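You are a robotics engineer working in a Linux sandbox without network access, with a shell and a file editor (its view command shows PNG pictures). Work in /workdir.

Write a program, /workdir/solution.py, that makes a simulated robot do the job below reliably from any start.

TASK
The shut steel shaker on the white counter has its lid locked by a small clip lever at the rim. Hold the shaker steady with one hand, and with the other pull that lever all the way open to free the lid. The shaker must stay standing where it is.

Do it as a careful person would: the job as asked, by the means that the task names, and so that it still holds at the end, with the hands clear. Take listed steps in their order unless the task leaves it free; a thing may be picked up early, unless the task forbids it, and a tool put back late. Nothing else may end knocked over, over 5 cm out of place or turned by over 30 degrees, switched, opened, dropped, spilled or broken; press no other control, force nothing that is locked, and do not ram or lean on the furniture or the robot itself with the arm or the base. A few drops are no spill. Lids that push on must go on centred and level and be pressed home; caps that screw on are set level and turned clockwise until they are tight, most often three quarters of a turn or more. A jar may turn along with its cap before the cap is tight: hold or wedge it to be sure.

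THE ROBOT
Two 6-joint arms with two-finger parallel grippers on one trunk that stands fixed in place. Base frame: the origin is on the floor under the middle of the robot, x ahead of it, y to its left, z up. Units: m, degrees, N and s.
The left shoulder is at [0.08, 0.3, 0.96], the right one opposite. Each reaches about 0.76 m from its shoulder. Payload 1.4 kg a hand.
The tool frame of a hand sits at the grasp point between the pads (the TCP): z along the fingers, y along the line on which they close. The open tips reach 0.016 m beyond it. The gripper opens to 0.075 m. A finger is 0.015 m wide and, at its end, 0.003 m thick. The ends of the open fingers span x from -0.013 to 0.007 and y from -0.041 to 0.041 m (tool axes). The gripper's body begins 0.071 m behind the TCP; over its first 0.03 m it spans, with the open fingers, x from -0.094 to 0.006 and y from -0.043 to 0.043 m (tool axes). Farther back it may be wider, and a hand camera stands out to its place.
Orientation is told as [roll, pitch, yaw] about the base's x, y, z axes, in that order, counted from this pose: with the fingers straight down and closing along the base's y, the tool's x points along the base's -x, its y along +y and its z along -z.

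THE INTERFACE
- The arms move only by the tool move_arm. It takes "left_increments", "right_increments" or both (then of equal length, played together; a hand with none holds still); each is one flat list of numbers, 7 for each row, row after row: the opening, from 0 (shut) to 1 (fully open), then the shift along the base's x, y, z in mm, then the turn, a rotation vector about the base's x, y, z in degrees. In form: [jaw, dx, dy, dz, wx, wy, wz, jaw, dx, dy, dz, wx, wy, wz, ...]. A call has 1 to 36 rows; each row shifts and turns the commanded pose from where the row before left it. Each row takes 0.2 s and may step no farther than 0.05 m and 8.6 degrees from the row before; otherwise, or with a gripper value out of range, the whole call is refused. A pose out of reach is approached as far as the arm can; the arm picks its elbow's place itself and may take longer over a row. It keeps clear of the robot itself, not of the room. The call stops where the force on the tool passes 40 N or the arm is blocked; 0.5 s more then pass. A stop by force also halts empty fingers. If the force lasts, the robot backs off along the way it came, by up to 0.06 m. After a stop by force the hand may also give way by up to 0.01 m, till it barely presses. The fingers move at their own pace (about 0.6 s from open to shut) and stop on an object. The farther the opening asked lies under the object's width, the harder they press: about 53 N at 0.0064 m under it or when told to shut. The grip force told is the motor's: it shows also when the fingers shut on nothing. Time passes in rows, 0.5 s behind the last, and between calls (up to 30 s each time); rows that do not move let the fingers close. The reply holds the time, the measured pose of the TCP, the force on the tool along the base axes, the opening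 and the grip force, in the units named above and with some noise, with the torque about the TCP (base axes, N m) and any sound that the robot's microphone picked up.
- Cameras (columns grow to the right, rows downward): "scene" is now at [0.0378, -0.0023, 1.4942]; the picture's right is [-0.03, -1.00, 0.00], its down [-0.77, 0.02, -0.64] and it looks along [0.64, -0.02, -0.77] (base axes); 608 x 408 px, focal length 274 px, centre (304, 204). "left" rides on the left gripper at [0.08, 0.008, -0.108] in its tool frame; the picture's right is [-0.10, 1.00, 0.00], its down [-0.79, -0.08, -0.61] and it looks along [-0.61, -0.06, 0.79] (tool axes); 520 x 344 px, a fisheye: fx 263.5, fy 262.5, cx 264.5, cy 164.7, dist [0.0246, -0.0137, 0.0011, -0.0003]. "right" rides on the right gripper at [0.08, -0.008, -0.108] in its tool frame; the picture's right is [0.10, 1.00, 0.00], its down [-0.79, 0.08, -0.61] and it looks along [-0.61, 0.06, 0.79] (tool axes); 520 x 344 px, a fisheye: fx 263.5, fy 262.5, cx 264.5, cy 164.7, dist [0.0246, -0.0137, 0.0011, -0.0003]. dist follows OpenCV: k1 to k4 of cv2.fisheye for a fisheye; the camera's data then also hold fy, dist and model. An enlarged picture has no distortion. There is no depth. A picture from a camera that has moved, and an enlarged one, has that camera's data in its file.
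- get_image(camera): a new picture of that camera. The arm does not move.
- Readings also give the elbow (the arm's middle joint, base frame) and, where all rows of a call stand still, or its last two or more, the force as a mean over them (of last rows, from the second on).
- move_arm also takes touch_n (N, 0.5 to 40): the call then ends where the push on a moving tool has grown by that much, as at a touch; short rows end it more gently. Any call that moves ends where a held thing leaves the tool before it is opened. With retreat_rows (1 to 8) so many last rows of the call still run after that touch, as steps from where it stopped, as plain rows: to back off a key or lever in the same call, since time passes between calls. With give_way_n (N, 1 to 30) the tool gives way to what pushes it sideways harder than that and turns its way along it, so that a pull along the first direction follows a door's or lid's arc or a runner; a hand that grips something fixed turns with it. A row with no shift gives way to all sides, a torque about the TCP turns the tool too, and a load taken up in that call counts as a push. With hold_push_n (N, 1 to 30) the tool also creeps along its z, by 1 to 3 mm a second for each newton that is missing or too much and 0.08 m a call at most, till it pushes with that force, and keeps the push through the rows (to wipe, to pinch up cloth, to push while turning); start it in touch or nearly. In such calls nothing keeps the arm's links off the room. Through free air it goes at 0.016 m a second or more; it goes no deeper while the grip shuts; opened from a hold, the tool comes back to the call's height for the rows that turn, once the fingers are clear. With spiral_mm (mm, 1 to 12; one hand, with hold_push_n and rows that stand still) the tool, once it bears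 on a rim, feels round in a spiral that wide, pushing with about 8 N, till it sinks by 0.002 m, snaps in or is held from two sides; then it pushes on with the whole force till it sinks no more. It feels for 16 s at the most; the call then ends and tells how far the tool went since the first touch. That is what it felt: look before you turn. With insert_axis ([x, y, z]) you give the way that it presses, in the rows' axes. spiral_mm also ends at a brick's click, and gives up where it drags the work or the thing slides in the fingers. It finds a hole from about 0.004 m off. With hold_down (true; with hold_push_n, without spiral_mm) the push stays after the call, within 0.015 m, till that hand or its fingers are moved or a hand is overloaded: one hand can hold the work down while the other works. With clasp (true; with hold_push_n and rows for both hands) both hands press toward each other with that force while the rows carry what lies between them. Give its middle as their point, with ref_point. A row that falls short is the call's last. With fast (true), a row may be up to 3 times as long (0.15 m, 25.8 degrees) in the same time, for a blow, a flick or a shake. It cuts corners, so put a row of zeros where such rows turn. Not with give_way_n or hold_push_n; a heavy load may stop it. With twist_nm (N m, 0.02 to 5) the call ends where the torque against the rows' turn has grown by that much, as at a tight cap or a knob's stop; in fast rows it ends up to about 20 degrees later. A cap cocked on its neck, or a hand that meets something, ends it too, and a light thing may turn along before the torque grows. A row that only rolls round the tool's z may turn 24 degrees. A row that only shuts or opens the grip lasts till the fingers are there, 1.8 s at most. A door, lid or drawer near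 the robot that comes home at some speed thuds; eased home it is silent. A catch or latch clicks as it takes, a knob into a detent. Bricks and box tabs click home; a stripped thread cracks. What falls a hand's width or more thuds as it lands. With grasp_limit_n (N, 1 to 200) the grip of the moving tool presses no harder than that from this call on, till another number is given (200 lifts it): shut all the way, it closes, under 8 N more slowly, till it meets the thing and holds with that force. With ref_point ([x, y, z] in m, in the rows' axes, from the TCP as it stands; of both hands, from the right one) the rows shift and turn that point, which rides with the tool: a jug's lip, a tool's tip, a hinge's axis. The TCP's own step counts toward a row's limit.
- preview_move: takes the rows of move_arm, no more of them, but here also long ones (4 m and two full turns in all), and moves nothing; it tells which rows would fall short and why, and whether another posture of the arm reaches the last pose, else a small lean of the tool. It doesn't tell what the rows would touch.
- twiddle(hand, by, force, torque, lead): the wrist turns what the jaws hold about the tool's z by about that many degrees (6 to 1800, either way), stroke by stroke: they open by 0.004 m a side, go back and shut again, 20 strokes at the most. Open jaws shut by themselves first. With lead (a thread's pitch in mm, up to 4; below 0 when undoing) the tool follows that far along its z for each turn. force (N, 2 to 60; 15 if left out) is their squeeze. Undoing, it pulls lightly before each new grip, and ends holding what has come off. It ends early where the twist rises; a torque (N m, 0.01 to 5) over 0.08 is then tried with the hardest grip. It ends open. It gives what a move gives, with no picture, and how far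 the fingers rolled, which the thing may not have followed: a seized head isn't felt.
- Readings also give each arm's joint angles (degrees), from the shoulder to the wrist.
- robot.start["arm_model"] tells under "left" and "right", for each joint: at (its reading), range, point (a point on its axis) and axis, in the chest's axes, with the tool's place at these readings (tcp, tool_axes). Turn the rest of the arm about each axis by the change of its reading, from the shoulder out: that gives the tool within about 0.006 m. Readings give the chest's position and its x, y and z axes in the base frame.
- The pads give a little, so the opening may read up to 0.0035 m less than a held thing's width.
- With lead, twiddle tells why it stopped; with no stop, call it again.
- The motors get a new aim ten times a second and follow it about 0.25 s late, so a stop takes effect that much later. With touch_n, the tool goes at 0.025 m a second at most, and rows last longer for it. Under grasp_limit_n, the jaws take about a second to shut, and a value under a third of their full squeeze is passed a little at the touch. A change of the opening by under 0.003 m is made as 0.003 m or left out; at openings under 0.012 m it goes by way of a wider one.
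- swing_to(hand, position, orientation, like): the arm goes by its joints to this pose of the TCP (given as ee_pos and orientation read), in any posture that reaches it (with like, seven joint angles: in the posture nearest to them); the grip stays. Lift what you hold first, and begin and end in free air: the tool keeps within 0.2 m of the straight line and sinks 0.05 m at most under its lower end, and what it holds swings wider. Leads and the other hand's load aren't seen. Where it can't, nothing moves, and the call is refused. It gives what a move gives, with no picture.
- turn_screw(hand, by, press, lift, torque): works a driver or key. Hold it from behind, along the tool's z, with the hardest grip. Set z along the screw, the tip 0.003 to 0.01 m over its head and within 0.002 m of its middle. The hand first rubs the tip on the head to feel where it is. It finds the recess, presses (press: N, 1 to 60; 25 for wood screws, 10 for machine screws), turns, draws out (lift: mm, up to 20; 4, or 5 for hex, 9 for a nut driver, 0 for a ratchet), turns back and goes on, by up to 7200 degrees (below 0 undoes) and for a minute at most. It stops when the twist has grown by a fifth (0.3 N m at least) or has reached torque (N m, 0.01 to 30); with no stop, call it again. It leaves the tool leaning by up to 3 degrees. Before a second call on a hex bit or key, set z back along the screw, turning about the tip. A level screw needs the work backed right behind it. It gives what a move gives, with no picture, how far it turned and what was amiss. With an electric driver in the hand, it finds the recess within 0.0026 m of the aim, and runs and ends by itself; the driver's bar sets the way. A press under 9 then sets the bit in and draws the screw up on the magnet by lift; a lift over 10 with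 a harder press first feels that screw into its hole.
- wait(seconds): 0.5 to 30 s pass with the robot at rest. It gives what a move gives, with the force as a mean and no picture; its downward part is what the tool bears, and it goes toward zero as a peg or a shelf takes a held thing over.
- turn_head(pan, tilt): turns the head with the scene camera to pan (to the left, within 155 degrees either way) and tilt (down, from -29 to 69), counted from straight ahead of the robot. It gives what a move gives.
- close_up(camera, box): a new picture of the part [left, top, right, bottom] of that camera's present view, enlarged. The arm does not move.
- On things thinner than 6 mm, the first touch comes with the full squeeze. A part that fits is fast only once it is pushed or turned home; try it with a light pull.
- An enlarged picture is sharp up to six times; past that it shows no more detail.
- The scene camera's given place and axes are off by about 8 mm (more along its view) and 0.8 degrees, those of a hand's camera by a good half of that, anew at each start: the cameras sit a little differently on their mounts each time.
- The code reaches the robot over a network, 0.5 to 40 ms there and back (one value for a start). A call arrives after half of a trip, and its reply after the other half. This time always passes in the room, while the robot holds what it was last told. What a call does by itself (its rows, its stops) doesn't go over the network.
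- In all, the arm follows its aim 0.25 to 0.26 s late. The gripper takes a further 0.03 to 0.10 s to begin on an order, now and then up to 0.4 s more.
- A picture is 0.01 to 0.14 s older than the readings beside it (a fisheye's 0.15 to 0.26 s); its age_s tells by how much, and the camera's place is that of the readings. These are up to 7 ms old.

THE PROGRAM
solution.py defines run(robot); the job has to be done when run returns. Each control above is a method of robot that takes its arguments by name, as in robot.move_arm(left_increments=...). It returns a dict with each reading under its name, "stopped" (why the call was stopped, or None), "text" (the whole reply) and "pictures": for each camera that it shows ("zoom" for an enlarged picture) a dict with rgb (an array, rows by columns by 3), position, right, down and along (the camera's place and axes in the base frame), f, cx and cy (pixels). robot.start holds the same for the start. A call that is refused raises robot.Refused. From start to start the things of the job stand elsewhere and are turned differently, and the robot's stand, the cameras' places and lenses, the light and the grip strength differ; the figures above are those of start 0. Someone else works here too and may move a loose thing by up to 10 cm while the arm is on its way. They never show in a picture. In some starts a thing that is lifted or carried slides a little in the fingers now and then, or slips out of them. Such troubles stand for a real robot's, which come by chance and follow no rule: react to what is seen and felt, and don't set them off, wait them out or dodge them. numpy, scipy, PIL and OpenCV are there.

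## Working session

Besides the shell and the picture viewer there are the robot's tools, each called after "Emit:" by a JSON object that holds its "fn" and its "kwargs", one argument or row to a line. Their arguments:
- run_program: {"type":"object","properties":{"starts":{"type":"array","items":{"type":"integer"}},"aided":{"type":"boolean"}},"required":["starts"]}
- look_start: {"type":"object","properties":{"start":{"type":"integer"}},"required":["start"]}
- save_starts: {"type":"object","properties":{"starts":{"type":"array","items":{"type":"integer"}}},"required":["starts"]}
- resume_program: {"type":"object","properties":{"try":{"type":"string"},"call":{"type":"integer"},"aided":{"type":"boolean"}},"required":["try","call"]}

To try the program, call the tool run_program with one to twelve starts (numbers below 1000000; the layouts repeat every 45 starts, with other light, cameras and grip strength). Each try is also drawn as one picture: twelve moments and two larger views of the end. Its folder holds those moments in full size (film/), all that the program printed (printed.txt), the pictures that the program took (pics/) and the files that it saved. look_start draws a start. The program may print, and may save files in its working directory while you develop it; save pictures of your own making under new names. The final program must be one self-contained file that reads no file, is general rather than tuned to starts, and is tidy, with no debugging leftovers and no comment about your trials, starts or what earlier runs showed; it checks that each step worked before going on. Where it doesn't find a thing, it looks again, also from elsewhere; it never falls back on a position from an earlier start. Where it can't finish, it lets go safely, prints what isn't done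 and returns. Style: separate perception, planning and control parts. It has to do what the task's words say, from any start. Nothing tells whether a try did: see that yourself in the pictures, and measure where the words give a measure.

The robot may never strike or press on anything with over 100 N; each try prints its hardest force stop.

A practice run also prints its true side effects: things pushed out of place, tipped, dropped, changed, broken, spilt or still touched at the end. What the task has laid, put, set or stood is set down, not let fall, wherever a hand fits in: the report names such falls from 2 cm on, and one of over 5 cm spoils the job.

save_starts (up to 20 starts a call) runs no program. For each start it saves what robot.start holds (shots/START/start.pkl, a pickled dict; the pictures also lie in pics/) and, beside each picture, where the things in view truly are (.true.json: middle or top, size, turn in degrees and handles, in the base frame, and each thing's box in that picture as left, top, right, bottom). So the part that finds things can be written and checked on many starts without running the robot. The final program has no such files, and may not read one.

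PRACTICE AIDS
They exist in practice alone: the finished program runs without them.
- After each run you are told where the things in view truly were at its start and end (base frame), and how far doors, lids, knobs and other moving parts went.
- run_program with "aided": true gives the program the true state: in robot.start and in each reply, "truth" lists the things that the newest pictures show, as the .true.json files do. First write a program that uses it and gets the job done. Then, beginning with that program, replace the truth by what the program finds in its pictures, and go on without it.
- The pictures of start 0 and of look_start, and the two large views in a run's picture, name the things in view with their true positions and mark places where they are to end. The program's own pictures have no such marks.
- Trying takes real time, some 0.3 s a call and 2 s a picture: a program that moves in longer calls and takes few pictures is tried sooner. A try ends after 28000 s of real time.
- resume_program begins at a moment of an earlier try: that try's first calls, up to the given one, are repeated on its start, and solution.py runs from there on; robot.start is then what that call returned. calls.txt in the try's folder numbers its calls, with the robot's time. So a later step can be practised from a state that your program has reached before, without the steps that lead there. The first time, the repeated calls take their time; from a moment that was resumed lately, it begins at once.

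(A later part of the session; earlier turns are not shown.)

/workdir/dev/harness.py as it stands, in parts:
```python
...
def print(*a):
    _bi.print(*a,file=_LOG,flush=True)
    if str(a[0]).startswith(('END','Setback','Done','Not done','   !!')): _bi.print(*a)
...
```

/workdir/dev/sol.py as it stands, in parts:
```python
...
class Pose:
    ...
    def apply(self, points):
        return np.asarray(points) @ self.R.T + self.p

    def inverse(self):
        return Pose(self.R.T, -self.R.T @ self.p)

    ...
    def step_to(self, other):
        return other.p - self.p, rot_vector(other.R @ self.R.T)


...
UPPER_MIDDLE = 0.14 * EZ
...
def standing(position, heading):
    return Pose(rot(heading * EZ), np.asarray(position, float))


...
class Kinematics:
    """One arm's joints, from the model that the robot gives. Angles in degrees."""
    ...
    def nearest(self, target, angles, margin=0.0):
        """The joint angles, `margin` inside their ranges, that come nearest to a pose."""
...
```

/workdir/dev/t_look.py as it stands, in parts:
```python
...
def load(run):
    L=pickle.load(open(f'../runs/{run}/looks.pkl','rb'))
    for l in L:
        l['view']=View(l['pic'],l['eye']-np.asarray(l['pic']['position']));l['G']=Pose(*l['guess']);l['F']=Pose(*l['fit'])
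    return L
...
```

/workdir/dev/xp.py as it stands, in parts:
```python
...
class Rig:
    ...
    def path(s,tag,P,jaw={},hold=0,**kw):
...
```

```bash
cd /workdir/dev; cat b_percept.py c_percept2.py; cat harness.py t_look.py
```

```text
# ---------------------------------------------------------------------------
# Perception: the shaker's outline is matched to the edges in a picture
# ---------------------------------------------------------------------------

@dataclass(frozen=True)
class Edges:
    """Points on edges, with the edges' directions, weights and parts."""
    points: np.ndarray
    tangents: np.ndarray
    weights: np.ndarray
    parts: np.ndarray

    @staticmethod
    def join(pieces):
        return Edges(*(np.concatenate(field) for field in
                       zip(*((e.points, e.tangents, e.weights, e.parts) for e in pieces))))

    @staticmethod
    def line(start, end, spacing, weight=1.0, part=BODY):
        span = np.subtract(end, start)
        n = max(1, round(norm(span) / spacing))
        return Edges(start + np.outer((np.arange(n) + 0.5) / n, span),
                     np.tile(unit(span), (n, 1)), np.full(n, weight), np.full(n, part))

    @staticmethod
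    def circle(radius, height, spacing, weight):
        n = int(2 * np.pi * radius / spacing)
        angles = np.arange(n) * 2 * np.pi / n
        outward = np.c_[np.cos(angles), np.sin(angles), np.zeros(n)]
        return Edges(radius * outward + height * EZ, np.cross(EZ, outward),
                     np.full(n, weight), np.full(n, BODY))

    def where(self, keep):
        return Edges(self.points[keep], self.tangents[keep], self.weights[keep], self.parts[keep])

    def weighted(self, factors):
        return Edges(self.points, self.tangents, self.weights * factors, self.parts)

    def placed(self, pose):
        return Edges(pose.apply(self.points), self.tangents @ pose.R.T, self.weights, self.parts)


def box_edges(part, corners, eye):
    """The edges of a box that face the eye; silhouettes weigh more than creases."""
    facing = np.array([eye < corners[0], eye > corners[1]], int)
    pieces = []
    for k, a, b in product(range(3), (0, 1), (0, 1)):
        i, j = (k + 1) % 3, (k + 2) % 3
        faces = facing[a, i] + facing[b, j]
        if faces:
            ends = corners.copy()
            ends[:, i], ends[:, j] = corners[a, i], corners[b, j]
            pieces.append(Edges.line(*ends, 0.003, 1.0 / faces, part))
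    return Edges.join(pieces)


def unhidden(starts, rays, boxes):
    """Which rays leave the shaker without passing through it."""
    free = np.ones(len(starts), bool)
    a = (rays[:, :2] ** 2).sum(1)
    b = (starts[:, :2] * rays[:, :2]).sum(1)
    for radius, bottom, top in SOLID_DISCS:
        root = np.sqrt(np.maximum(b * b - a * ((starts[:, :2] ** 2).sum(1) - radius ** 2), 0))
        caps = (np.array([[bottom], [top]]) - starts[:, 2]) / (rays[:, 2] + 1e-12)
        enter = np.maximum(np.maximum((-root - b) / a, caps.min(0)), 0)
        free &= np.minimum((root - b) / a, caps.max(0)) <= enter
    for _, pose, corners in boxes:
        inner = corners + np.array([[1e-4], [-1e-4]])
        sides = (inner[:, None] - pose.inverse().apply(starts)) / (rays @ pose.R + 1e-12)
        free &= sides.max(0).min(1) <= np.maximum(sides.min(0).max(1), 0)
    return free


def outline(eye, lever=0.0, parts=(BODY, LEVER, FITTING)):
    """The shaker's edges that show from `eye`, all in the shaker's frame."""
    pieces = [Edges.circle(FOOT_RADIUS, FOOT_HEIGHT, 0.005, 1.5),
              Edges.circle(RIM_RADIUS, RIM_TOP, 0.004, 1.3),
              Edges.circle(RIM_RADIUS, RIM_BOTTOM, 0.005, 0.5)]
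    graze = np.degrees(np.arccos(min(1.0, WALL_RADIUS / norm(eye[:2]))))
    for side in (-1, 1):
        foot = rot((bearing(eye) + side * graze) * EZ) @ (WALL_RADIUS * EX)
        pieces.append(Edges.line(foot + 0.006 * EZ, foot + RIM_BOTTOM * EZ, 0.004, 1.5))
    boxes = [(part, lever_motion(lever) if part == LEVER else standing(np.zeros(3), turn),
              np.array(corners)) for part, turn, *corners in BOXES if part in parts]
    pieces += [box_edges(part, corners, pose.inverse().apply(eye)).placed(pose)
               for part, pose, corners in boxes]
    edges = Edges.join(pieces)
    rays = unit(eye - edges.points)
    edges = edges.weighted(np.linalg.norm(np.cross(edges.tangents, rays), axis=1))
    return edges.where(unhidden(edges.points + 0.0004 * rays, rays, boxes))


class View:
    """A picture with its camera, and its edge strength for each edge direction."""
    DIRECTIONS = 12

    def __init__(self, picture, eye_shift=0.0):
        self.picture = picture
        self.eye = np.asarray(picture["position"], float) + eye_shift
        self.axes = orthonormal([picture[name] for name in ("right", "down", "along")])
        self.focal = np.array([picture["f"], picture.get("fy", picture["f"])])
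        self.centre = np.array([picture["cx"], picture["cy"]]) - 0.5
        self.size = np.array(picture["rgb"].shape[1::-1])

    def project(self, points):
        local = (points - self.eye) @ self.axes
        if self.picture.get("model") == "fisheye":
            off_axis = np.linalg.norm(local[..., :2], axis=-1, keepdims=True) + 1e-12
            angle = np.arctan2(off_axis, local[..., 2:])
            scale = angle * np.polyval([*self.picture["dist"][::-1], 1.0], angle ** 2) / off_axis
        else:
            scale = 1.0 / np.maximum(local[..., 2:], 1e-3)
        return self.centre + self.focal * local[..., :2] * scale

    def ray(self, pixel):
        """The direction in which a pixel of an undistorted picture looks."""
        return unit(self.axes @ np.append((pixel - self.centre) / self.focal, 1.0))

    def box_round(self, centre, radius):
        """The part of the picture that shows a ball; None if it shows little of it."""
        middle, half = self.project(centre), radius * self.focal / norm(centre - self.eye)
        low, high = np.maximum(middle - half, 0), np.minimum(middle + half, self.size)
        return [int(v) for v in (*low, *high)] if (high - low > 0.5 * half).all() else None

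    def inside(self, pixels):
        return ((pixels >= 1) & (pixels < self.size - 2)).all(-1)

    def trace(self, points, tangents):
        """Pixels, normals and direction indices of edge points."""
        pixels = self.project(points)
        along = unit(self.project(points + 1e-4 * tangents) - pixels)
        normals = along[..., ::-1] * (-1, 1)
        turns = np.arctan2(normals[..., 1], normals[..., 0]) / np.pi
        return pixels, normals, np.round(turns * self.DIRECTIONS).astype(int) % self.DIRECTIONS

    @cached_property
    def log_image(self):
        return cv2.GaussianBlur(np.log(self.picture["rgb"].astype(np.float32) + 25), (0, 0), 0.8)

    @cached_property
    def strength(self):
        y, x = np.mgrid[-6:7, -6:7]
        slopes = []
        for angle in np.arange(self.DIRECTIONS) * np.pi / self.DIRECTIONS:
            across = x * np.cos(angle) + y * np.sin(angle)
            along = y * np.cos(angle) - x * np.sin(angle)
            kernel = across * np.exp(-0.5 * ((across / 0.8) ** 2 + (along / 2.2) ** 2))
            slope = cv2.filter2D(self.log_image, -1, kernel / (kernel * across).sum())
            slopes.append(np.sqrt((slope ** 2).mean(2)))
        slopes = np.array(slopes)
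        grain = max(0.008, 3 * float(np.median(slopes[:, ::4, ::4])))
        clutter = np.array([cv2.GaussianBlur(slope, (0, 0), 4) for slope in slopes])
        edge = np.maximum(slopes - np.roll(slopes, self.DIRECTIONS // 2, axis=0), 0)
        return edge / (edge + grain + clutter)

    def contrast(self, blur):
        """Edge strength above that of the surroundings, spread over `blur` pixels."""
        return np.array([cv2.GaussianBlur(layer, (0, 0), blur) - cv2.GaussianBlur(layer, (0, 0), 8)
                         for layer in self.strength])

    @cached_property
    def fine(self):
        return self.contrast(0.5)

    @cached_property
    def broad(self):
        return self.contrast(2.0)

    def sample(self, layers, pixels, directions):
        inside = self.inside(pixels)
        pixels = pixels * inside[..., None]
        whole = pixels.astype(int)
        (i, j), (u, v) = np.moveaxis(whole, -1, 0), np.moveaxis(pixels - whole, -1, 0)
        upper = layers[directions, j, i] * (1 - u) + layers[directions, j, i + 1] * u
        lower = layers[directions, j + 1, i] * (1 - u) + layers[directions, j + 1, i + 1] * u
        return inside * (upper * (1 - v) + lower * v)

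    def support(self, edges, layers):
        """The mean contrast under those edges that fall within the picture."""
        pixels, _, directions = self.trace(edges.points, edges.tangents)
        shown = max(edges.weights @ self.inside(pixels), 0.5 * edges.weights.sum(), 1e-9)
        return float(edges.weights @ self.sample(layers, pixels, directions) / shown)


def best_shift(layers, pixels, layer_of, weights, reach, stride=1):
    """The shift of all pixels, up to `reach`, with the greatest weighted sum of the layers."""
    padded = np.pad(layers[:, ::stride, ::stride], ((0, 0),) + ((2 * (reach // stride),) * 2,) * 2)
    r = reach // stride
    total = np.zeros((2 * r + 1, 2 * r + 1), np.float32)
    for (x, y), k, weight in zip(np.round(pixels / stride).astype(int) + r, layer_of, weights):
        if 0 <= x < padded.shape[2] - 2 * r and 0 <= y < padded.shape[1] - 2 * r:
            total += np.float32(weight) * padded[k, y:y + 2 * r + 1, x:x + 2 * r + 1]
    row, column = np.unravel_index(total.argmax(), total.shape)
    return total[row, column] / np.abs(weights).sum(), stride * np.array([column - r, row - r])


class Matcher:
    """Fits the shaker's pose to one view."""

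    def __init__(self, view, lever=0.0, parts=(BODY, LEVER, FITTING)):
        self.view, self.lever, self.parts = view, lever, parts

    def edges(self, pose):
        return outline(pose.inverse().apply(self.view.eye), self.lever, self.parts)

    def score(self, pose):
        return self.view.support(self.edges(pose).placed(pose), self.view.fine)

    def refine(self, pose, widths=((6, 5, 4, 3), (3, 2, 2, 1.5), (1.5, 1, 1, 1))):
        """Draws the outline onto the nearest edges, looking ever less far for them."""
        view = self.view
        damping = np.diag(np.repeat([0.01, 0.1], 3) ** -2.0)
        for stage in widths:
            shape = self.edges(pose)
            for width in stage:
                edges, middle = shape.placed(pose), pose.apply(UPPER_MIDDLE)
                pixels, normals, directions = view.trace(edges.points, edges.tangents)
                offsets = np.linspace(-2.5, 2.5, 21)
                probes = pixels[:, None] + normals[:, None] * width * offsets[:, None]
                pull = view.sample(view.strength, probes, directions[:, None]) ** 2
                pull *= np.exp(-0.5 * offsets ** 2)
                mass = pull.sum(1) + 1e-9
                weights = edges.weights * mass / (mass + 0.3)
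                moved = view.project(edges.points + 1e-4 * np.eye(3)[:, None]) - pixels
                slope = (moved * normals).sum(-1).T / (1e-4 * width)
                jacobian = np.c_[slope, np.cross(edges.points - middle, slope)]
                step = 1.4 * np.linalg.solve(jacobian.T @ (jacobian * weights[:, None]) + damping,
                                             jacobian.T @ (weights * (pull @ offsets) / mass))
                pose = pose.turned(np.degrees(step[3:]), middle).shifted(step[:3])
        return pose

    def varied(self, pose, about, scale, roll=0.0, yaw=0.0, nod=0.0):
        """The pose changed so that the point `about` keeps its place in the picture."""
        sight = about - self.view.eye
        turn = roll * unit(sight) + yaw * pose.R[:, 2] + nod * unit(np.cross(sight, EZ))
        return pose.turned(turn, about).shifted((scale - 1) * sight)

    def slide(self, pose, reach):
        """Swings the pose round the eye to where its outline is best supported."""
        view, edges = self.view, self.edges(pose).placed(pose)
        pixels, _, directions = view.trace(edges.points, edges.tangents)
        score, shift = best_shift(view.broad, pixels, directions, edges.weights, reach, 2)
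        middle = view.project(pose.apply(UPPER_MIDDLE))
        swing = np.cross(view.ray(middle), view.ray(middle + shift))
        return score, pose.turned(np.degrees(swing), view.eye)

    def search(self, guess, reach, scales, rolls, hops):
        """The best fit round a guess: a sweep, then hops out of false optima."""
        middle = guess.apply(UPPER_MIDDLE)
        seeds = sorted((self.slide(self.varied(guess, middle, scale, roll), reach)
                        for scale in scales for roll in rolls), key=lambda seed: -seed[0])
        best = max((self.refine(pose) for _, pose in seeds[:4 + len(seeds) // 8]), key=self.score)
        random = np.random.default_rng(0)
        for _ in range(hops):
            points = best.apply(self.edges(best).points)
            points = points[self.view.inside(self.view.project(points))]
            if not len(points):
                break
            trials = [self.varied(best, random.choice(points), random.normal(1, 0.04),
                                  *random.normal(0, (1.5, 3.5, 3.5))) for _ in range(3)]
            _, seed = max((self.slide(trial, 16) for trial in trials), key=lambda seed: seed[0])
            best = max(best, self.refine(seed), key=self.score)
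        return best


def likely_places(view, count=3):
    """Places on the counter where a wide picture may show the shaker, best first."""
    grid = np.mgrid[0.25:0.95:0.005, -0.55:0.55:0.005].reshape(2, -1).T
    places = np.c_[grid, np.full(len(grid), COUNTER_HEIGHT)]
    shape = outline(np.array([0.55, 0.0, view.eye[2] - COUNTER_HEIGHT]), parts=(BODY,))
    shape = shape.where(slice(None, None, 2))
    layers, scores = view.contrast(1.0), []
    for batch in np.array_split(places, 16):
        facing = unit((view.eye - batch) * (1, 1, 0))
        frames = np.stack([facing, np.cross(EZ, facing), np.tile(EZ, (len(batch), 1))], axis=1)
        pixels, _, directions = view.trace(batch[:, None] + shape.points @ frames,
                                           shape.tangents @ frames)
        scores.append(view.sample(layers, pixels, directions) @ shape.weights)
    scores, found = np.concatenate(scores), []
    for _ in range(count):
        found.append(places[scores.argmax()])
        scores[np.linalg.norm(places - found[-1], axis=1) < 0.06] = -np.inf
    return found


def lever_angle(view, pose):
    """How far the lever stands open. It shows best from the side or from above."""
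    eye = pose.inverse().apply(view.eye)

    def support(angle):
        edges = outline(eye, angle)
        return view.support(edges.where(edges.parts == LEVER).placed(pose), view.fine)

    return float(np.clip(max(np.arange(-3, LEVER_TRAVEL + 5, 0.5), key=support), 0, LEVER_TRAVEL))


def fit_anew(view, place):
    """The pose of a shaker that stands near `place`, turned any way, and the fit's score."""
    pose = Matcher(view, parts=(BODY,)).search(standing(place, 0.0), 70, (0.95, 1, 1.05), (0,), 2)
    matcher = Matcher(view, parts=(BODY, FITTING))
    turns = [pose @ standing(np.zeros(3), turn) for turn in range(0, 360, 3)]
    scores = np.array([view.support(matcher.edges(turn).placed(turn), view.broad) for turn in turns])
    peaks = np.flatnonzero((scores >= np.roll(scores, 1)) & (scores >= np.roll(scores, -1)))
    pose = max((matcher.refine(turns[k]) for k in peaks[np.argsort(-scores[peaks])][:4]),
               key=matcher.score)
    return pose, matcher.score(pose)


def on_counter(pose, eye):
    """A fitted pose, slid along the line of sight till it stands upright on the counter."""
    middle = pose.apply(0.09 * EZ)
    middle = eye + (middle - eye) * (COUNTER_HEIGHT + 0.09 - eye[2]) / (middle[2] - eye[2])
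    return standing(middle - 0.09 * EZ, bearing(pose.R[:, 0]))


def track(view, guess, lever, wide):
    """The shaker's pose in a view from close by, and the fit's score. `lever` may be None."""
    matcher = Matcher(view, parts=(BODY, FITTING)) if lever is None else Matcher(view, lever)
    if wide:
        pose = matcher.search(guess, 150, np.linspace(0.82, 1.18, 13), np.linspace(-12, 12, 13), 12)
    else:
        pose = matcher.search(guess, 50, (0.96, 1, 1.04), (-1.5, 0, 1.5), 6)
    return pose, matcher.score(pose)


FINGER_CORNER = np.array([0.0055, 0.0393, 0.0152])  # tool frame, jaws fully open
FINGER_OUTLINE = np.array([
    (-0.0160, 0.0375, 0.0028), (-0.0024, 0.0375, 0.0150), (0.0047, 0.0375, 0.0150),
    FINGER_CORNER, (0.0056, 0.0401, 0.0150), (0.0085, 0.0434, -0.0160)])


def camera_error(view, hand):
    """Where a hand's camera truly sits less where it is told to, in the tool frame.

    The dark, open fingertips serve as marks. None if they do not show clearly.
    """
    grey = view.log_image.mean(2)
    slopes = np.array([cv2.Sobel(grey, cv2.CV_32F, 1, 0), cv2.Sobel(grey, cv2.CV_32F, 0, 1)]) / 8
    slopes /= np.linalg.norm(slopes, axis=0) + 0.03
    corners, rays = [], []
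    for side in (-1, 1):
        path = FINGER_OUTLINE * (1, side, 1)
        edges = Edges.join([Edges.line(a, b, 0.0005) for a, b in zip(path, path[1:])]).placed(hand)
        pixels, normals, _ = view.trace(edges.points, edges.tangents)
        normals *= np.sign(((pixels - pixels.mean(0)) * normals).sum())
        score, shift = best_shift(slopes, np.repeat(pixels, 2, axis=0), (0, 1) * len(pixels),
                                  normals.ravel(), round(0.13 * view.focal[0]))
        if score < 0.3:
            return None
        corners.append(hand.apply(FINGER_CORNER * (1, side, 1)))
        rays.append(view.ray(view.project(corners[-1]) + shift))
    across = [np.eye(3) - np.outer(ray, ray) for ray in rays]
    eye = np.linalg.solve(sum(across), sum(a @ corner for a, corner in zip(across, corners)))
    misfit = max(norm(a @ (corner - eye)) for a, corner in zip(across, corners))
    return hand.R.T @ (eye - view.eye) if misfit < 0.0015 and norm(eye - view.eye) < 0.025 else None




# ======================= development harness (not part of the final file)
import pickle as _pk,builtins as _bi
_LOG=open('log.txt','w')
def print(*a):
    _bi.print(*a,file=_LOG,flush=True)
    if str(a[0]).startswith(('END','Setback','Done','Not done','   !!')): _bi.print(*a)
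np.set_printoptions(precision=1,suppress=True,linewidth=220)
_ST={'truth':None,'n':0,'clock':0,'log':[],'first':None,'maxtilt':0,'maxshift':0}
def _tr():
    t=_ST['truth']
    if not t: return ''
    b=[x for x in t if 'yaw' in x];c=[x for x in t if x['name'].endswith('clip')]
    o=''
    if b:
        b=b[0];_ST['first']=_ST['first'] or b;f=_ST['first']
        o+=f" T:d={((np.array(b['centre'])-f['centre'])*1e3).round().astype(int)} yaw{wrap(b['yaw']-f['yaw']):+.0f} tilt{b['tilt']}"
    if c: o+=f" lev={c[0]['now']}"
    return o
class _Proxy:
    def __init__(s,r): s._r=r;s.start=r.start;s.Refused=r.Refused;_ST['truth']=r.start.get('truth');_tr()
    def __getattr__(s,k):
        def f(**kw):
            r=_ST['reply']=getattr(s._r,k)(**kw);_ST['n']+=1
            if r.get('truth'):
                _ST['truth']=r['truth']
                for b in r['truth']:
                    if 'tilt' in b: _ST['maxtilt']=max(_ST['maxtilt'],b['tilt'])
            _ST['clock']=r.get('clock',_ST['clock'])
            if k=='move_arm':
                for sd in SIDES:
                    e=r[sd+'_joint angles'][3];_ST['elbow']=min(_ST.get('elbow',180),e)
                    if e<26: print('      elbow',sd,e,'call',_ST['n'])
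                ex=[l for l in r['text'].split('\n') if not l.startswith(('left_','right_','clock','chest','head','left joints','right joints','stops so far'))]
                if ex: print('   !!',ex)
            return r
        return f
def _wrap(cls,name,after):
    old=getattr(cls,name)
    def new(self,*a,**k):
        n=_ST['n'];r=old(self,*a,**k);after(self,r,_ST['n']-n,*a,**k);return r
    setattr(cls,name,new)
def _rel(job,arm):
    X=job.frames[arm.side].inverse()@arm.pose;z=X.R[:,2]
    if arm.jaw>.55:
        t=X.apply([[0,s*arm.opening/2,FINGERTIP] for s in(-1,1)]);t=t[np.argsort(t[:,2])];r=np.hypot(t[:,0],t[:,1])
        return f"wallgap {1e3*(r[0]-WALL_RADIUS):.1f} lidgap {1e3*(t[1,2]-np.interp(r[1],*LID_PROFILE)):.1f} r_u {1e3*r[1]:.0f} dip {-np.degrees(np.arcsin(z[2])):.0f} F {arm.force}"
    return f"tip {X.backed(-FINGERTIP).p*1e3} dip {-np.degrees(np.arcsin(z[2])):.0f} yaw {wrap(bearing(z)-180):.1f} roll {np.degrees(np.arcsin(X.R[2,1])):.1f} o {arm.opening}"
_track=track
def track(view,guess,lever,wide):
    r=_track(view,guess,lever,wide);_ST['last']=(r,guess,wide,lever)
    _ST['log'].append(dict(n=_ST['n'],pic=view.picture,eye=view.eye,guess=(guess.R,guess.p),lever=lever,wide=wide,fit=(r[0].R,r[0].p),score=r[1],truth=_ST['truth'],hands=_ST['hands'](),roles=[getattr(a,'side',None) for a in(_ST['job'].holder,_ST['job'].puller)]))
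    return r
def _look(job,r,n,arm,*a,**k):
    (p,sc),g,w,l=_ST['last'];_ST['log'][-1]['side']=arm.side
    print(f"{_ST['n']:3d} look {arm.side[0]}{'W' if w else ' ' if l is not None else '?'} {sc:.2f} mv {g.inverse().apply(p.apply(UPPER_MIDDLE))*1e3-UPPER_MIDDLE*1e3} {g.R.T@g.step_to(p)[1]} | {_rel(job,arm)} |{_tr()}")
_wrap(Job,'read_lever',lambda j,r,n: print(f"    lever read {j.lever}"))
_wrap(Body,'narrow',lambda b,r,n,arm,by: print(f"{_ST['n']:3d} narrow {arm.opening} F {arm.force} grasp {_ST['reply'][arm.side+'_grasp_force']}"))
_wrap(Job,'look',_look)
_wrap(Body,'settle',lambda b,r,n,arm,t,tol,*a,**k: None if within(arm.pose,t,tol) else print('    settle short',n,t.inverse().apply(arm.pose.p)*1e3))
_wrap(Body,'set_jaws',lambda b,r,n,arm,*a,**k: print(f"{_ST['n']:3d} jaws {arm.side[0]} {a} -> {arm.opening} F {arm.force}{_tr()}"))
_wrap(Body,'calibrate',lambda b,r,n,arm: print('calib',arm.side,r,arm.camera_error*1e3))
_wrap(Job,'survey',lambda j,r,n,*a: print(f"{_ST['n']:3d} survey",r[0].p*1e3,round(bearing(r[0].R[:,0])%360),r[1:],_tr()))
_wrap(Job,'make_plan',lambda j,p,n,*a: print('plan: puller',p.puller,'hold at %.0f from %.0f dip %.0f'%(bearing(p.hold.backed(-.015).p),wrap(bearing(p.hold.R[:,2])+180),-np.degrees(np.arcsin(p.hold.R[2,2])))))
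_init=Job.__init__
def _newinit(self,robot):
    _init(self,robot);_ST['job']=self
    _ST['hands']=lambda:{s:(a.pose.R,a.pose.p,a.opening,self.frames[s].R,self.frames[s].p) for s,a in self.arms.items()}
Job.__init__=_newinit
_run=run
def run(robot):
    try: (experiment if 'experiment' in globals() else _run)(_Proxy(robot))
    finally:
        _pk.dump(_ST['log'],open('looks.pkl','wb'));print('END clock',_ST['clock'],'max tilt',_ST['maxtilt'],'min elbow',_ST.get('elbow'),'min score %.2f'%min([l['score'] for l in _ST['log']]+[9]),_tr())
_play=Body.play
def _newplay(self,paths,rest=0,**o):
    tgt={a:(p[-1],a.angles_for(p[-1])) for a,p in paths.items()}
    def rep(tag):
        for a,(p,q) in tgt.items():
            sh,tu=a.pose.step_to(p)
            if tag or norm(sh)>0.078 or norm(tu)>13: print(f"      {tag} {a.side[0]} rows {len(paths[a])}+{rest} off {sh*1e3} |{norm(sh)*1e3:.0f}| turn {norm(tu):.1f} dq {q-a.angles} q {a.angles} F {a.force}")
    try: _play(self,paths,rest,**o)
    except Setback:
        rep('STOP');raise
    rep('')
Body.play=_newplay
import sys,pickle,time
from sol import *
np.set_printoptions(precision=1,suppress=True,linewidth=200)
def draw(v,pose,lever=0,col=(0,255,0),im=None):
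    im=v.picture['rgb'].copy() if im is None else im
    e=Matcher(v,lever).edges(pose).placed(pose)
    for x,y in v.project(e.points): cv2.circle(im,(int(round(x)),int(round(y))),1,col,-1)
    return im
def load(run):
    L=pickle.load(open(f'../runs/{run}/looks.pkl','rb'))
    for l in L:
        l['view']=View(l['pic'],l['eye']-np.asarray(l['pic']['position']));l['G']=Pose(*l['guess']);l['F']=Pose(*l['fit'])
    return L
if __name__=='__main__':
    L=load(sys.argv[1]);ims=[]
    for n in sys.argv[2:]:
        l=[x for x in L if x['n']==int(n)][0];v=l['view']
        im=draw(v,l['F'],l['lever'] or 0,im=draw(v,l['G'],l['lever'] or 0,(255,0,0)));ims.append(cv2.resize(im,(520,520)))
    while len(ims)%min(3,len(ims)): ims.append(ims[0]*0)
    k=min(3,len(ims))
    cv2.imwrite('/tmp/m.png',np.vstack([np.hstack(ims[i:i+k]) for i in range(0,len(ims),k)])[...,::-1])
```

```bash
cd /workdir; cut -c1-260 runs/040_start8/log.txt | head -170
```

```text
calib left True [-0.8  1.4 -5.8]
calib right True [ 4.   0.1 -5.9]
  6 survey [674.6 -96.3 900. ] 121 (0.5,)  T:d=[0 0 0] yaw+0 tilt0 lev=0.0
plan: puller left hold at 85 from 85 dip 25
  8 look lW 0.25 mv [ 2.  17.8 54.1] [-7.   7.1 -0.5] | tip [169.5 -18.8 151. ] dip 17 yaw -0.6 roll -6.9 o 0.035 | T:d=[0 0 0] yaw+0 tilt0 lev=0.0
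  9 look rW 0.25 mv [  4.3 -11.5  -6.7] [ 0.2  2.2 -0.1] | wallgap 111.7 lidgap 68.7 r_u 131 dip 25 F [ 0.4 -0.8  1.9] | T:d=[0 0 0] yaw+0 tilt0 lev=0.0
plan: puller left hold at 85 from 85 dip 25
 11 look l  0.28 mv [ 1.5 -0.   6.5] [ 0.2 -0.3  0.1] | tip [169.1  -2.5 164. ] dip 10 yaw 0.0 roll -0.2 o 0.035 | T:d=[0 0 0] yaw+0 tilt0 lev=0.0
 12 look r  0.30 mv [0.1 0.1 1. ] [-0.   0.1 -0.1] | wallgap 102.3 lidgap 56.1 r_u 121 dip 25 F [-3.4 -0.3 -1. ] | T:d=[0 0 0] yaw+0 tilt0 lev=0.0
plan: puller left hold at 85 from 85 dip 25
 14 look r  0.28 mv [0.7 0.2 0.6] [ 0.2 -0.1 -0. ] | wallgap 47.7 lidgap 33.9 r_u 67 dip 25 F [-5.  -2.  -0.8] | T:d=[0 0 0] yaw+0 tilt0 lev=0.0
 16 look r  0.27 mv [0.2 0.1 0.2] [-0.2 -0.   0. ] | wallgap 18.1 lidgap 21.3 r_u 37 dip 25 F [-4.7 -1.9 -1.3] | T:d=[0 0 0] yaw+0 tilt0 lev=0.0
 18 look r  0.27 mv [0.5 0.2 0.8] [-0.   0.1  0.1] | wallgap 3.0 lidgap 4.0 r_u 22 dip 25 F [-6.2 -1.5 -1.8] | T:d=[0 1 0] yaw+0 tilt0 lev=0.0
 20 look r  0.25 mv [ 0.6  0.1 -3.3] [0.4 0.1 0.2] | wallgap 3.2 lidgap -0.5 r_u 22 dip 25 F [-0.6 -1.4  6.7] | T:d=[0 1 0] yaw+0 tilt0 lev=0.0
 21 narrow 0.0725 F [-3.6 -2.3  6.3] grasp 3.1
 24 look l  0.24 mv [-3.7 -1.3 -4. ] [ 1.  -0.3  0.7] | tip [121.8  -0.3 172.9] dip 10 yaw -0.6 roll 0.8 o 0.035 | T:d=[1 1 0] yaw+0 tilt0 lev=0.0
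 26 look l  0.25 mv [ 0.1  0.2 -1.5] [0.3 0.5 0.1] | tip [ 93.1   0.8 172.6] dip 11 yaw -0.1 roll 0.6 o 0.035 | T:d=[1 1 0] yaw+0 tilt0 lev=0.0
 28 look l  0.28 mv [ 2.5  2.1 -1.1] [-0.2  0.6 -0.4] | tip [ 74.    0.  162.5] dip 11 yaw 0.1 roll -0.2 o 0.035 | T:d=[1 1 0] yaw+0 tilt0 lev=0.0
 33 look l  0.27 mv [ 1.2 -0.3  2.1] [-0.1  0.1 -0. ] | tip [ 58.4   0.2 156.9] dip 10 yaw -0.1 roll -0.2 o 0.035 | T:d=[2 1 0] yaw+0 tilt0 lev=0.0
 35 look l  0.28 mv [ 0.2 -2.  -0.8] [0.1 0.1 0.1] | tip [ 59.7   1.9 163.6] dip 10 yaw 0.0 roll 0.2 o 0.035 | T:d=[2 1 0] yaw+0 tilt0 lev=0.0
 36 jaws l (0.0, 200) -> 0.0155 F [ 6.9 -2.   0.3] T:d=[1 2 0] yaw+1 tilt0 lev=0.0
 37 narrow 0.069 F [-4.2 -1.1  4.1] grasp 3.1
 39 look l? 0.27 mv [5.3 2.8 0.5] [-0.1 -0.4  0.3] | tip [ 62.5  -0.5 162.8] dip 0 yaw -0.1 roll -0.3 o 0.015 | T:d=[3 2 0] yaw+1 tilt0 lev=3.6
 40 narrow 0.0653 F [-5.5 -0.9  5.1] grasp 2.0
 42 look l? 0.26 mv [ 4.2  4.4 -0.4] [ 0.  -0.  -1.3] | tip [ 68.5  -0.6 161.1] dip -10 yaw -0.0 roll -0.4 o 0.015 | T:d=[4 2 0] yaw-1 tilt0 lev=13.4
 43 jaws l (0.035,) -> 0.035 F [-1.2  0.5  2.1] T:d=[4 2 0] yaw-1 tilt0 lev=12.7
 45 look r? 0.26 mv [-1.4 -3.9 -0.1] [ 0.1 -0.1 -1.3] | wallgap 3.6 lidgap -0.6 r_u 27 dip 25 F [-3.6 -1.5  5.9] | T:d=[4 2 0] yaw-1 tilt0 lev=12.7
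    lever read 12.5
 46 look l  0.28 mv [ 3.8 -2.6  4. ] [-0.3  0.2  0.1] | tip [ 98.5   2.4 151.5] dip -10 yaw 0.6 roll -1.1 o 0.035 | T:d=[4 2 0] yaw-1 tilt0 lev=12.7
Setback: the left hand does not see the shaker where it was
 50 jaws l (0.035,) -> 0.035 F [-5.6  2.9 -3.4] T:d=[5 2 0] yaw-1 tilt0 lev=12.7
 52 jaws r (0.075,) -> 0.075 F [-2.1 -1.8  5.2] T:d=[5 2 0] yaw-1 tilt0 lev=12.7
 57 survey [679.3 -95.2 900. ] 120 (13.0,)  T:d=[5 2 0] yaw-1 tilt0 lev=12.7
plan: puller left hold at 85 from 85 dip 25
 59 look lW 0.24 mv [-11.7   8.5  67.2] [-8.1  7.1 -1.1] | tip [172.4  -7.  146.5] dip 32 yaw -2.8 roll -8.0 o 0.035 | T:d=[5 2 0] yaw-1 tilt0 lev=12.7
 60 look rW 0.28 mv [  6.  -10.   -7.3] [0.3 2.  0.7] | wallgap 111.3 lidgap 81.1 r_u 120 dip 35 F [-0.5 -0.3  2. ] | T:d=[5 2 0] yaw-1 tilt0 lev=12.7
plan: puller left hold at 85 from 85 dip 25
Setback: the left hand does not see the shaker where it was
 65 survey [679.3 -95.2 900. ] 120 (13.0,)  T:d=[5 2 0] yaw-1 tilt0 lev=12.7
plan: puller left hold at 85 from 85 dip 25
 67 look lW 0.26 mv [-1.4 14.6 52.6] [-6.9  6.7 -0.8] | tip [167.8 -14.1 157.8] dip 22 yaw -0.7 roll -6.5 o 0.035 | T:d=[5 2 0] yaw-1 tilt0 lev=12.7
 68 look rW 0.26 mv [ 6.8 -9.2 -8. ] [0.3 1.8 0.9] | wallgap 104.5 lidgap 87.2 r_u 102 dip 45 F [-5.2 -0.3 -3. ] | T:d=[5 2 0] yaw-1 tilt0 lev=12.7
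plan: puller left hold at 85 from 85 dip 25
 70 look l  0.27 mv [-2.  -2.2  4. ] [-0.  -0.5 -0.1] | tip [165.7   0.9 175.3] dip 20 yaw -0.5 roll -1.2 o 0.035 | T:d=[5 2 0] yaw-1 tilt0 lev=12.7
 71 look r  0.26 mv [-1.1  0.6  0.6] [ 0.1  0.2 -0.4] | wallgap 94.5 lidgap 82.4 r_u 93 dip 44 F [ 1.2 -0.2  2. ] | T:d=[5 2 0] yaw-1 tilt0 lev=12.7
plan: puller left hold at 85 from 85 dip 25
 74 look r  0.28 mv [-1.2 -1.8  2.8] [ 0.   0.1 -0.8] | wallgap 50.0 lidgap 32.5 r_u 69 dip 25 F [4.2 0.9 0.2] | T:d=[5 2 0] yaw-1 tilt0 lev=12.7
 77 look r  0.28 mv [ 0.7  0.2 -0. ] [-0.2  0.   0.2] | wallgap 16.9 lidgap 18.5 r_u 36 dip 25 F [0.5 0.4 1.2] | T:d=[5 2 0] yaw-1 tilt0 lev=12.7
 80 look r  0.27 mv [0.8 0.3 0.4] [-0.   0.   0.1] | wallgap 2.8 lidgap 5.3 r_u 22 dip 25 F [-4.9 -1.3  1. ] | T:d=[5 2 0] yaw-1 tilt0 lev=12.7
 82 look r  0.26 mv [-1.4  0.2 -3. ] [ 0.4  0.  -0.1] | wallgap 3.0 lidgap -0.4 r_u 22 dip 25 F [-2.6 -0.8  7. ] | T:d=[5 2 0] yaw-1 tilt0 lev=12.7
 83 narrow 0.0725 F [-3.1 -0.3  6.3] grasp 3.4
 84 look r? 0.24 mv [ 0.  -1.2 -0.4] [ 0.2  0.1 -0.6] | wallgap 3.2 lidgap -0.2 r_u 23 dip 25 F [-3.1 -0.3  6.3] | T:d=[5 2 0] yaw-1 tilt0 lev=12.7
    lever read 12.5
 86 look l  0.25 mv [-3.  -1.8  0.5] [0.6 0.6 0.5] | tip [120.2   2.2 177.7] dip 21 yaw -0.3 roll 0.6 o 0.035 | T:d=[6 2 0] yaw-1 tilt0 lev=12.7
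 88 look l  0.27 mv [ 4.   5.1 -4. ] [0.3 0.2 0.1] | tip [ 89.8  -4.  167.6] dip 16 yaw -0.2 roll 0.0 o 0.035 | T:d=[6 2 0] yaw-1 tilt0 lev=12.7
 90 look l  0.29 mv [-2.5 -1.  -0.7] [ 0.1 -0.2  0. ] | tip [ 79.    1.5 159. ] dip 20 yaw 0.3 roll 0.1 o 0.035 | T:d=[6 2 0] yaw-1 tilt0 lev=12.7
 92 look l  0.27 mv [-5.  -4.  11.2] [-0.5  1.5  0.2] | tip [ 65.6   4.2 142.9] dip 22 yaw -0.5 roll -0.8 o 0.035 | T:d=[6 2 0] yaw-1 tilt0 lev=12.8
 94 look l  0.29 mv [-4.1 -3.5  1.4] [ 0.1 -0.3  0.1] | tip [ 64.3   3.4 152. ] dip 20 yaw -0.0 roll 0.1 o 0.035 | T:d=[6 2 0] yaw-1 tilt0 lev=12.8
   !! ['stopped in row 3 (left hand): the force on the tool passed its limit at 40 N (the readings are from after the stop); the commanded pose is now the measured one']
      STOP l rows 2+1 off [ 1.9 -2.7 42.1] |42| turn 4.9 dq [  0.2   2.1 -10.2   3.1   0.4   0.3] q [ 23.6  55.5  32.5  22.4  55.5 -14.5] F [12.7 -4.5  1.7]
Setback: stopped in row 3 (left hand): the force on the tool passed its limit at 40 N (the readings are from after the stop); the commanded pose is now the measured one
 96 jaws l (0.035,) -> 0.035 F [ 6.2 -2.   0. ] T:d=[9 4 0] yaw-1 tilt0 lev=12.8
101 jaws r (0.075,) -> 0.075 F [-1.6 -0.1 -0.5] T:d=[8 4 0] yaw+0 tilt0 lev=12.8
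   !! ['left hand out of reach, approached as far as the arm can: row 20 (row 20: joint 4 at its end (1 is at the shoulder); short by 0.019 m and 3.0 degrees)']
       l rows 23+1 off [-94.3  30.5 -71.7] |122| turn 19.9 dq [ -4.9 -15.6  29.9   2.6   3.9   3.9] q [-2.3 14.5 39.5 79.1 87.5 -1.4] F [ 6.1 -0.5  3.2]
Setback: the left hand did not arrive
   !! ['left hand out of reach, approached as far as the arm can: row 2 (row 2: joint 4 at its end (1 is at the shoulder); short by 0.03 m and 4.0 degrees)']
       l rows 9+1 off [-113.7   33.7  -92.7] |151| turn 25.0 dq [ -5.2 -19.7  38.6   3.2   4.6   4.4] q [-1.9 18.6 30.8 78.5 86.9 -2. ] F [-1.9  0.4 -8.9]
Setback: the left hand did not arrive
   !! ['left hand out of reach, approached as far as the arm can: row 1 (row 1: joint 4 at its end (1 is at the shoulder); short by 0.021 m and 3.0 degrees)']
       l rows 11+1 off [-122.8   34.7 -100.5] |162| turn 27.4 dq [ -5.3 -21.   41.    4.4   5.    4.8] q [-1.9 20.  28.4 77.2 86.4 -2.4] F [-0.8 -0.6 -8. ]
Setback: the left hand did not arrive
Not done: the lever was not seen fully open with the hands clear.
END clock 185.2 max tilt 0 min elbow 28.3 min score 0.15  T:d=[8 4 0] yaw+0 tilt0 lev=12.8
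```

```bash
cd /workdir/dev; cat > /tmp/q.py <<'E'
import pickle,glob,sys
sys.path.insert(0,'/workdir/dev')
from t_look import *
f=sorted(glob.glob('/workdir/shots/*/start.pkl'))
s=pickle.load(open([x for x in f if '/8/' in x][0],'rb'))
m=s['arm_model']['left']
for k in m: print(k,m[k])
L=load('040_start8')
for l in L:
    if l['n'] in (46,47,48,49,59,61,62): print(l['n'],l['wide'],l['score'],l['lever'],1e3*(l['G'].inverse().apply(l['F'].apply(UPPER_MIDDLE))-UPPER_MIDDLE),l['G'].step_to(l['F'])[1])
E
python /tmp/q.py; sed -n 44,64p ../runs/040_start8/calls.txt | cut -c1-200; sed -n 100,112p ../runs/040_start8/calls.txt | cut -c1-200
```

```text
at [0.42, 7.54, 0.0, 118.57, 53.35, 89.62, 0.14]
range [[-148.0, 173.0], [-88.0, 118.0], [0.0, 0.0], [2.0, 175.0], [-88.0, 88.0], [2.0, 178.0], [-118.0, 118.0]]
point [[0.06, 0.3, -0.0409], [0.08, 0.2998, 0.0], [0.08, 0.2998, 0.0], [0.1146, 0.2996, 0.2617], [0.3479, 0.2979, 0.1658], [0.3881, 0.2976, 0.0922], [0.3489, 0.2977, 0.0565]]
axis [[0.0, 0.0, -1.0], [0.0073, 1.0, 0.0], [0.0, 0.0, 0.0], [0.0073, 1.0, 0.0], [0.0073, 1.0, 0.0], [0.9999, -0.0073, 0.0094], [-0.0094, 0.0068, 0.9999]]
slides [False, False, False, False, False, False, False]
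tcp [0.3062, 0.297, -0.0749]
tool_axes [[-0.9999, 0.0048, -0.0094], [0.0049, 1.0, -0.0067], [0.0094, -0.0068, -0.9999]]
46 False 0.27840075536887793 12.5 [ 3.8 -2.6  4. ] [-0.  -0.4  0.1]
49 False 0.2792692400769566 12.5 [-25.1 -12.7  -5.4] [ 0.4  0.1 -1. ]
59 True 0.24182782633581748 13.0 [-11.7   8.5  67.2] [ -2.1 -10.5  -1.1]
62 False 0.14562464465021482 13.0 [  5.4   4.9 -22.5] [2.6 4.8 0.9]
62 True 0.2545913840053356 13.0 [  7.3   5.4 -35. ] [0.6 4.2 0.6]
44 68.4 s move_arm
45 68.4 s close_up
46 70.1 s close_up
47 73.9 s move_arm
48 74.8 s move_arm
49 74.8 s close_up
50 77.4 s move_arm
51 78.9 s move_arm
52 80.5 s move_arm
53 83.0 s move_arm
54 85.3 s move_arm
55 89.8 s move_arm
56 89.8 s get_image
57 91.0 s close_up
58 96.1 s move_arm
59 96.1 s close_up
60 99.6 s close_up
61 104.8 s move_arm
62 104.8 s close_up
63 113.1 s move_arm
64 113.1 s get_image
100 173.7 s move_arm
101 175.0 s move_arm
102 176.1 s move_arm
103 178.5 s move_arm
104 183.2 s move_arm
105 184.2 s move_arm
106 185.2 s move_arm
```

```bash
cd /workdir/dev; cat > t_err.py <<'E'
import pickle,glob,sys
from t_look import *
def start_of(n):
    f=glob.glob(f'/workdir/shots/{n%45}/start.pkl') or glob.glob('/workdir/shots/*/start.pkl')
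    return pickle.load(open(f[0],'rb'))
run=sys.argv[1];side=sys.argv[2]
s=start_of(int(run.split('start')[1]));K=Kinematics(s,side)
L=load(run)
print([x for x in L[0]['truth'] if 'yaw' in x][0])
q=K.rest;T0=None
for l in L:
    if l.get('side')!=side: continue
    b=[x for x in l['truth'] if 'yaw' in x][0]
    R,p,o,_,_=l['hands'][side];H=Pose(R,p)
    q=K.nearest(H,q)
    c=np.array(b['centre'])
    if T0 is None:
        T0=1;yaw0=float(sys.argv[3])-b['yaw'];cs=None
    T=standing([c[0],c[1],0.9],b['yaw']+yaw0)
    true=T@l['F'].inverse()@H
    qt=K.nearest(true,q)
    sh,tu=H.step_to(true)
    print(l['n'],'q',q,'dq',qt-q,'tool err',sh*1e3,tu)
E
python t_err.py 040_start8 left 121; python t_err.py 040_start8 right 121
```

```text
{'name': 'front steel shaker', 'centre': [0.674, -0.095, 0.982], 'size': [0.105, 0.117, 0.164], 'yaw': 172.0, 'tilt': 0, 'foot_top_z': [0.9, 1.064]}
8 q [13.  24.3 84.8 -5.4 45.1 -9.7] dq [-1.1  7.  -9.8 13.2 -0.2 -0.7] tool err [ 14.4   7.5 -33.7] [2.5 9.6 0.7]
11 q [ 14.1  18.9  95.3 -19.7  45.4  -9.7] dq [-1.1  6.4 -7.2 10.6 -0.4 -0.3] tool err [ 18.3   5.5 -38.8] [2.4 9.2 0.6]
24 q [ 18.8  26.3  82.3 -14.4  50.   -9.3] dq [-1.8  6.5 -7.2  9.6 -1.8 -0.3] tool err [ 18.9   9.6 -41.3] [ 2.6  8.2 -0. ]
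26 q [ 21.2  31.3  74.3 -11.1  53.   -8.7] dq [-1.8  7.  -8.9 11.1 -1.8 -0.6] tool err [ 19.1   9.4 -41.9] [ 3.3  8.2 -0.1]
28 q [ 22.3  35.1  71.  -12.1  53.9  -7.8] dq [ -1.6   7.7 -11.   13.1  -1.3  -0.5] tool err [ 20.3   8.5 -41.9] [3.7 8.7 0.3]
33 q [ 23.2  38.3  67.1 -12.4  54.5  -7.2] dq [ -1.6   8.3 -11.6  13.   -1.2  -0.3] tool err [ 21.3   7.5 -45.8] [3.7 8.8 0.3]
35 q [ 23.1  37.5  67.4 -12.2  54.6  -7.4] dq [ -1.4   8.3 -11.8  13.4  -1.1  -0.4] tool err [ 20.7   5.9 -44.7] [3.8 8.8 0.2]
39 q [ 22.   36.6  79.5 -35.   53.    0.1] dq [-1.2  6.7 -8.8 11.5 -0.3  0. ] tool err [ 25.5   3.7 -44.5] [3.4 8.7 0.9]
42 q [ 20.9  39.8  86.3 -58.   51.4   8.5] dq [-1.6  6.6 -9.3 11.8 -1.4  0.2] tool err [ 32.5   3.2 -42.7] [3.4 8.6 0.1]
46 q [ 18.5  35.9  96.1 -64.8  49.9  10.1] dq [-1.   6.  -8.5 12.2 -1.1 -0.2] tool err [ 31.2  -0.8 -42.1] [3.4 9.  0. ]
59 q [ 15.4  40.2  42.6  40.8  50.8 -22.7] dq [-1.4  6.5 -6.4 10.1 -0.3  0.8] tool err [ -2.5  14.1 -45.7] [ 2.1 10.5  1.6]
67 q [ 13.3  28.7  71.4  10.9  45.5 -15.3] dq [ -0.9   7.2 -10.   12.6   0.5  -0.1] tool err [ 10.1   8.2 -32.9] [2.4 9.3 1.3]
70 q [ 15.1  25.3  72.6  11.4  47.1 -19.4] dq [-1.   6.4 -7.2  9.8  0.1  0.6] tool err [ 10.7   7.9 -37. ] [2.  9.1 1.3]
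86 q [ 19.4  34.   58.4  15.3  51.5 -18.4] dq [-1.4  7.5 -9.5 11.3 -0.5 -0. ] tool err [ 11.3  10.1 -41.4] [2.8 8.9 0.9]
88 q [ 20.5  37.4  60.8   2.8  51.3 -13. ] dq [ -1.5   8.1 -11.5  12.8  -0.6  -0.2] tool err [ 16.   10.  -40.4] [3.1 8.7 0.8]
90 q [ 22.5  42.1  50.4  13.3  54.7 -15.4] dq [ -1.6   9.1 -13.3  13.3  -0.9  -0. ] tool err [ 12.9  12.1 -41.3] [3.  8.5 0.8]
92 q [ 23.6  49.1  38.7  18.3  55.5 -15. ] dq [ -1.6  10.6 -15.6  15.8  -0.9  -0.4] tool err [  6.7  14.9 -52.8] [4.1 9.7 0.6]
94 q [ 23.5  50.8  34.4  19.1  55.6 -14.7] dq [-1.6  6.1 -6.4 10.7 -1.  -0.4] tool err [  3.5  16.  -55.6] [3.9 9.4 0.6]
{'name': 'front steel shaker', 'centre': [0.674, -0.095, 0.982], 'size': [0.105, 0.117, 0.164], 'yaw': 172.0, 'tilt': 0, 'foot_top_z': [0.9, 1.064]}
9 q [  5.5   5.8 103.3   7.   72.5  80.8] dq [-2.2 -1.4  0.3  1.6 -3.2  0.8] tool err [ -6.8 -11.3   6.3] [2.  0.9 0.3]
12 q [  7.4   7.6 103.5   5.3  74.   80.5] dq [-2.2 -1.4  0.5  1.4 -3.3  0.8] tool err [ -6.8 -11.2   5.8] [2.1 1.  0.4]
14 q [ 9.7 19.2 94.1  2.5 76.9 81.1] dq [-1.8 -1.6  1.6  0.2 -3.   1. ] tool err [ -6.9 -10.6   4.7] [2.1 0.8 0.5]
16 q [10.5 25.7 86.8  2.9 77.5 81.3] dq [-1.6 -1.7  1.7  0.3 -2.8  1.1] tool err [ -6.8 -10.1   4.7] [2.  0.9 0.4]
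18 q [11.  29.5 83.7  2.5 78.  81.8] dq [-1.4 -1.7  1.9  0.  -2.5  1.3] tool err [-6.7 -8.8  4. ] [2.1 1.  0.3]
20 q [11.1 29.9 84.3  2.1 78.  81.7] dq [-1.3 -1.9  2.  -0.2 -2.3  1.6] tool err [-6.5 -8.8  7. ] [2.4 0.7 0.1]
45 q [11.1 30.  83.4  2.7 78.1 81.8] dq [-1.4 -1.8  1.9 -0.3 -2.7  1.4] tool err [-6.5 -9.1  7. ] [2.3 0.5 0.4]
60 q [ 7.2 12.2 83.7 29.9 76.5 79.7] dq [-1.8 -1.1  0.2  1.2 -2.4  0.7] tool err [ -5.4 -10.1   6.6] [ 1.9  0.7 -0.2]
68 q [ 8.6 25.6 55.  55.6 79.5 78.6] dq [-1.7 -0.8 -0.3  1.4 -2.2  0.4] tool err [ -4.4 -10.1   7.4] [ 1.8  0.7 -0.5]
71 q [10.2 26.4 55.1 53.9 80.4 78.1] dq [-1.8 -0.7 -0.2  1.3 -2.7  0.2] tool err [-4.  -9.9  7. ] [ 2.   0.7 -0.1]
74 q [10.  19.8 93.2  3.3 76.8 81.5] dq [-1.7 -1.4  1.3  0.2 -3.2  0.9] tool err [-6.3 -9.3  4.3] [2.1 0.7 0.8]
77 q [11.1 26.6 86.1  2.6 78.9 82.6] dq [-1.5 -1.5  1.4  0.3 -2.7  1.1] tool err [-6.1 -8.8  4.6] [2.  0.9 0.5]
80 q [11.7 30.1 82.5  3.1 79.2 82.4] dq [-1.4 -1.5  1.6  0.2 -2.6  1.2] tool err [-5.7 -8.8  4.3] [2.  0.9 0.4]
82 q [11.4 30.7 83.   2.6 79.  82.3] dq [-1.3 -1.7  1.7 -0.2 -2.6  1.3] tool err [-6.3 -7.3  6.8] [2.3 0.5 0.5]
84 q [11.4 30.6 83.1  2.4 78.9 82.4] dq [-1.6 -1.8  2.  -0.6 -3.5  1.1] tool err [-7.1 -8.4  7.1] [2.4 0.4 1.1]
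```

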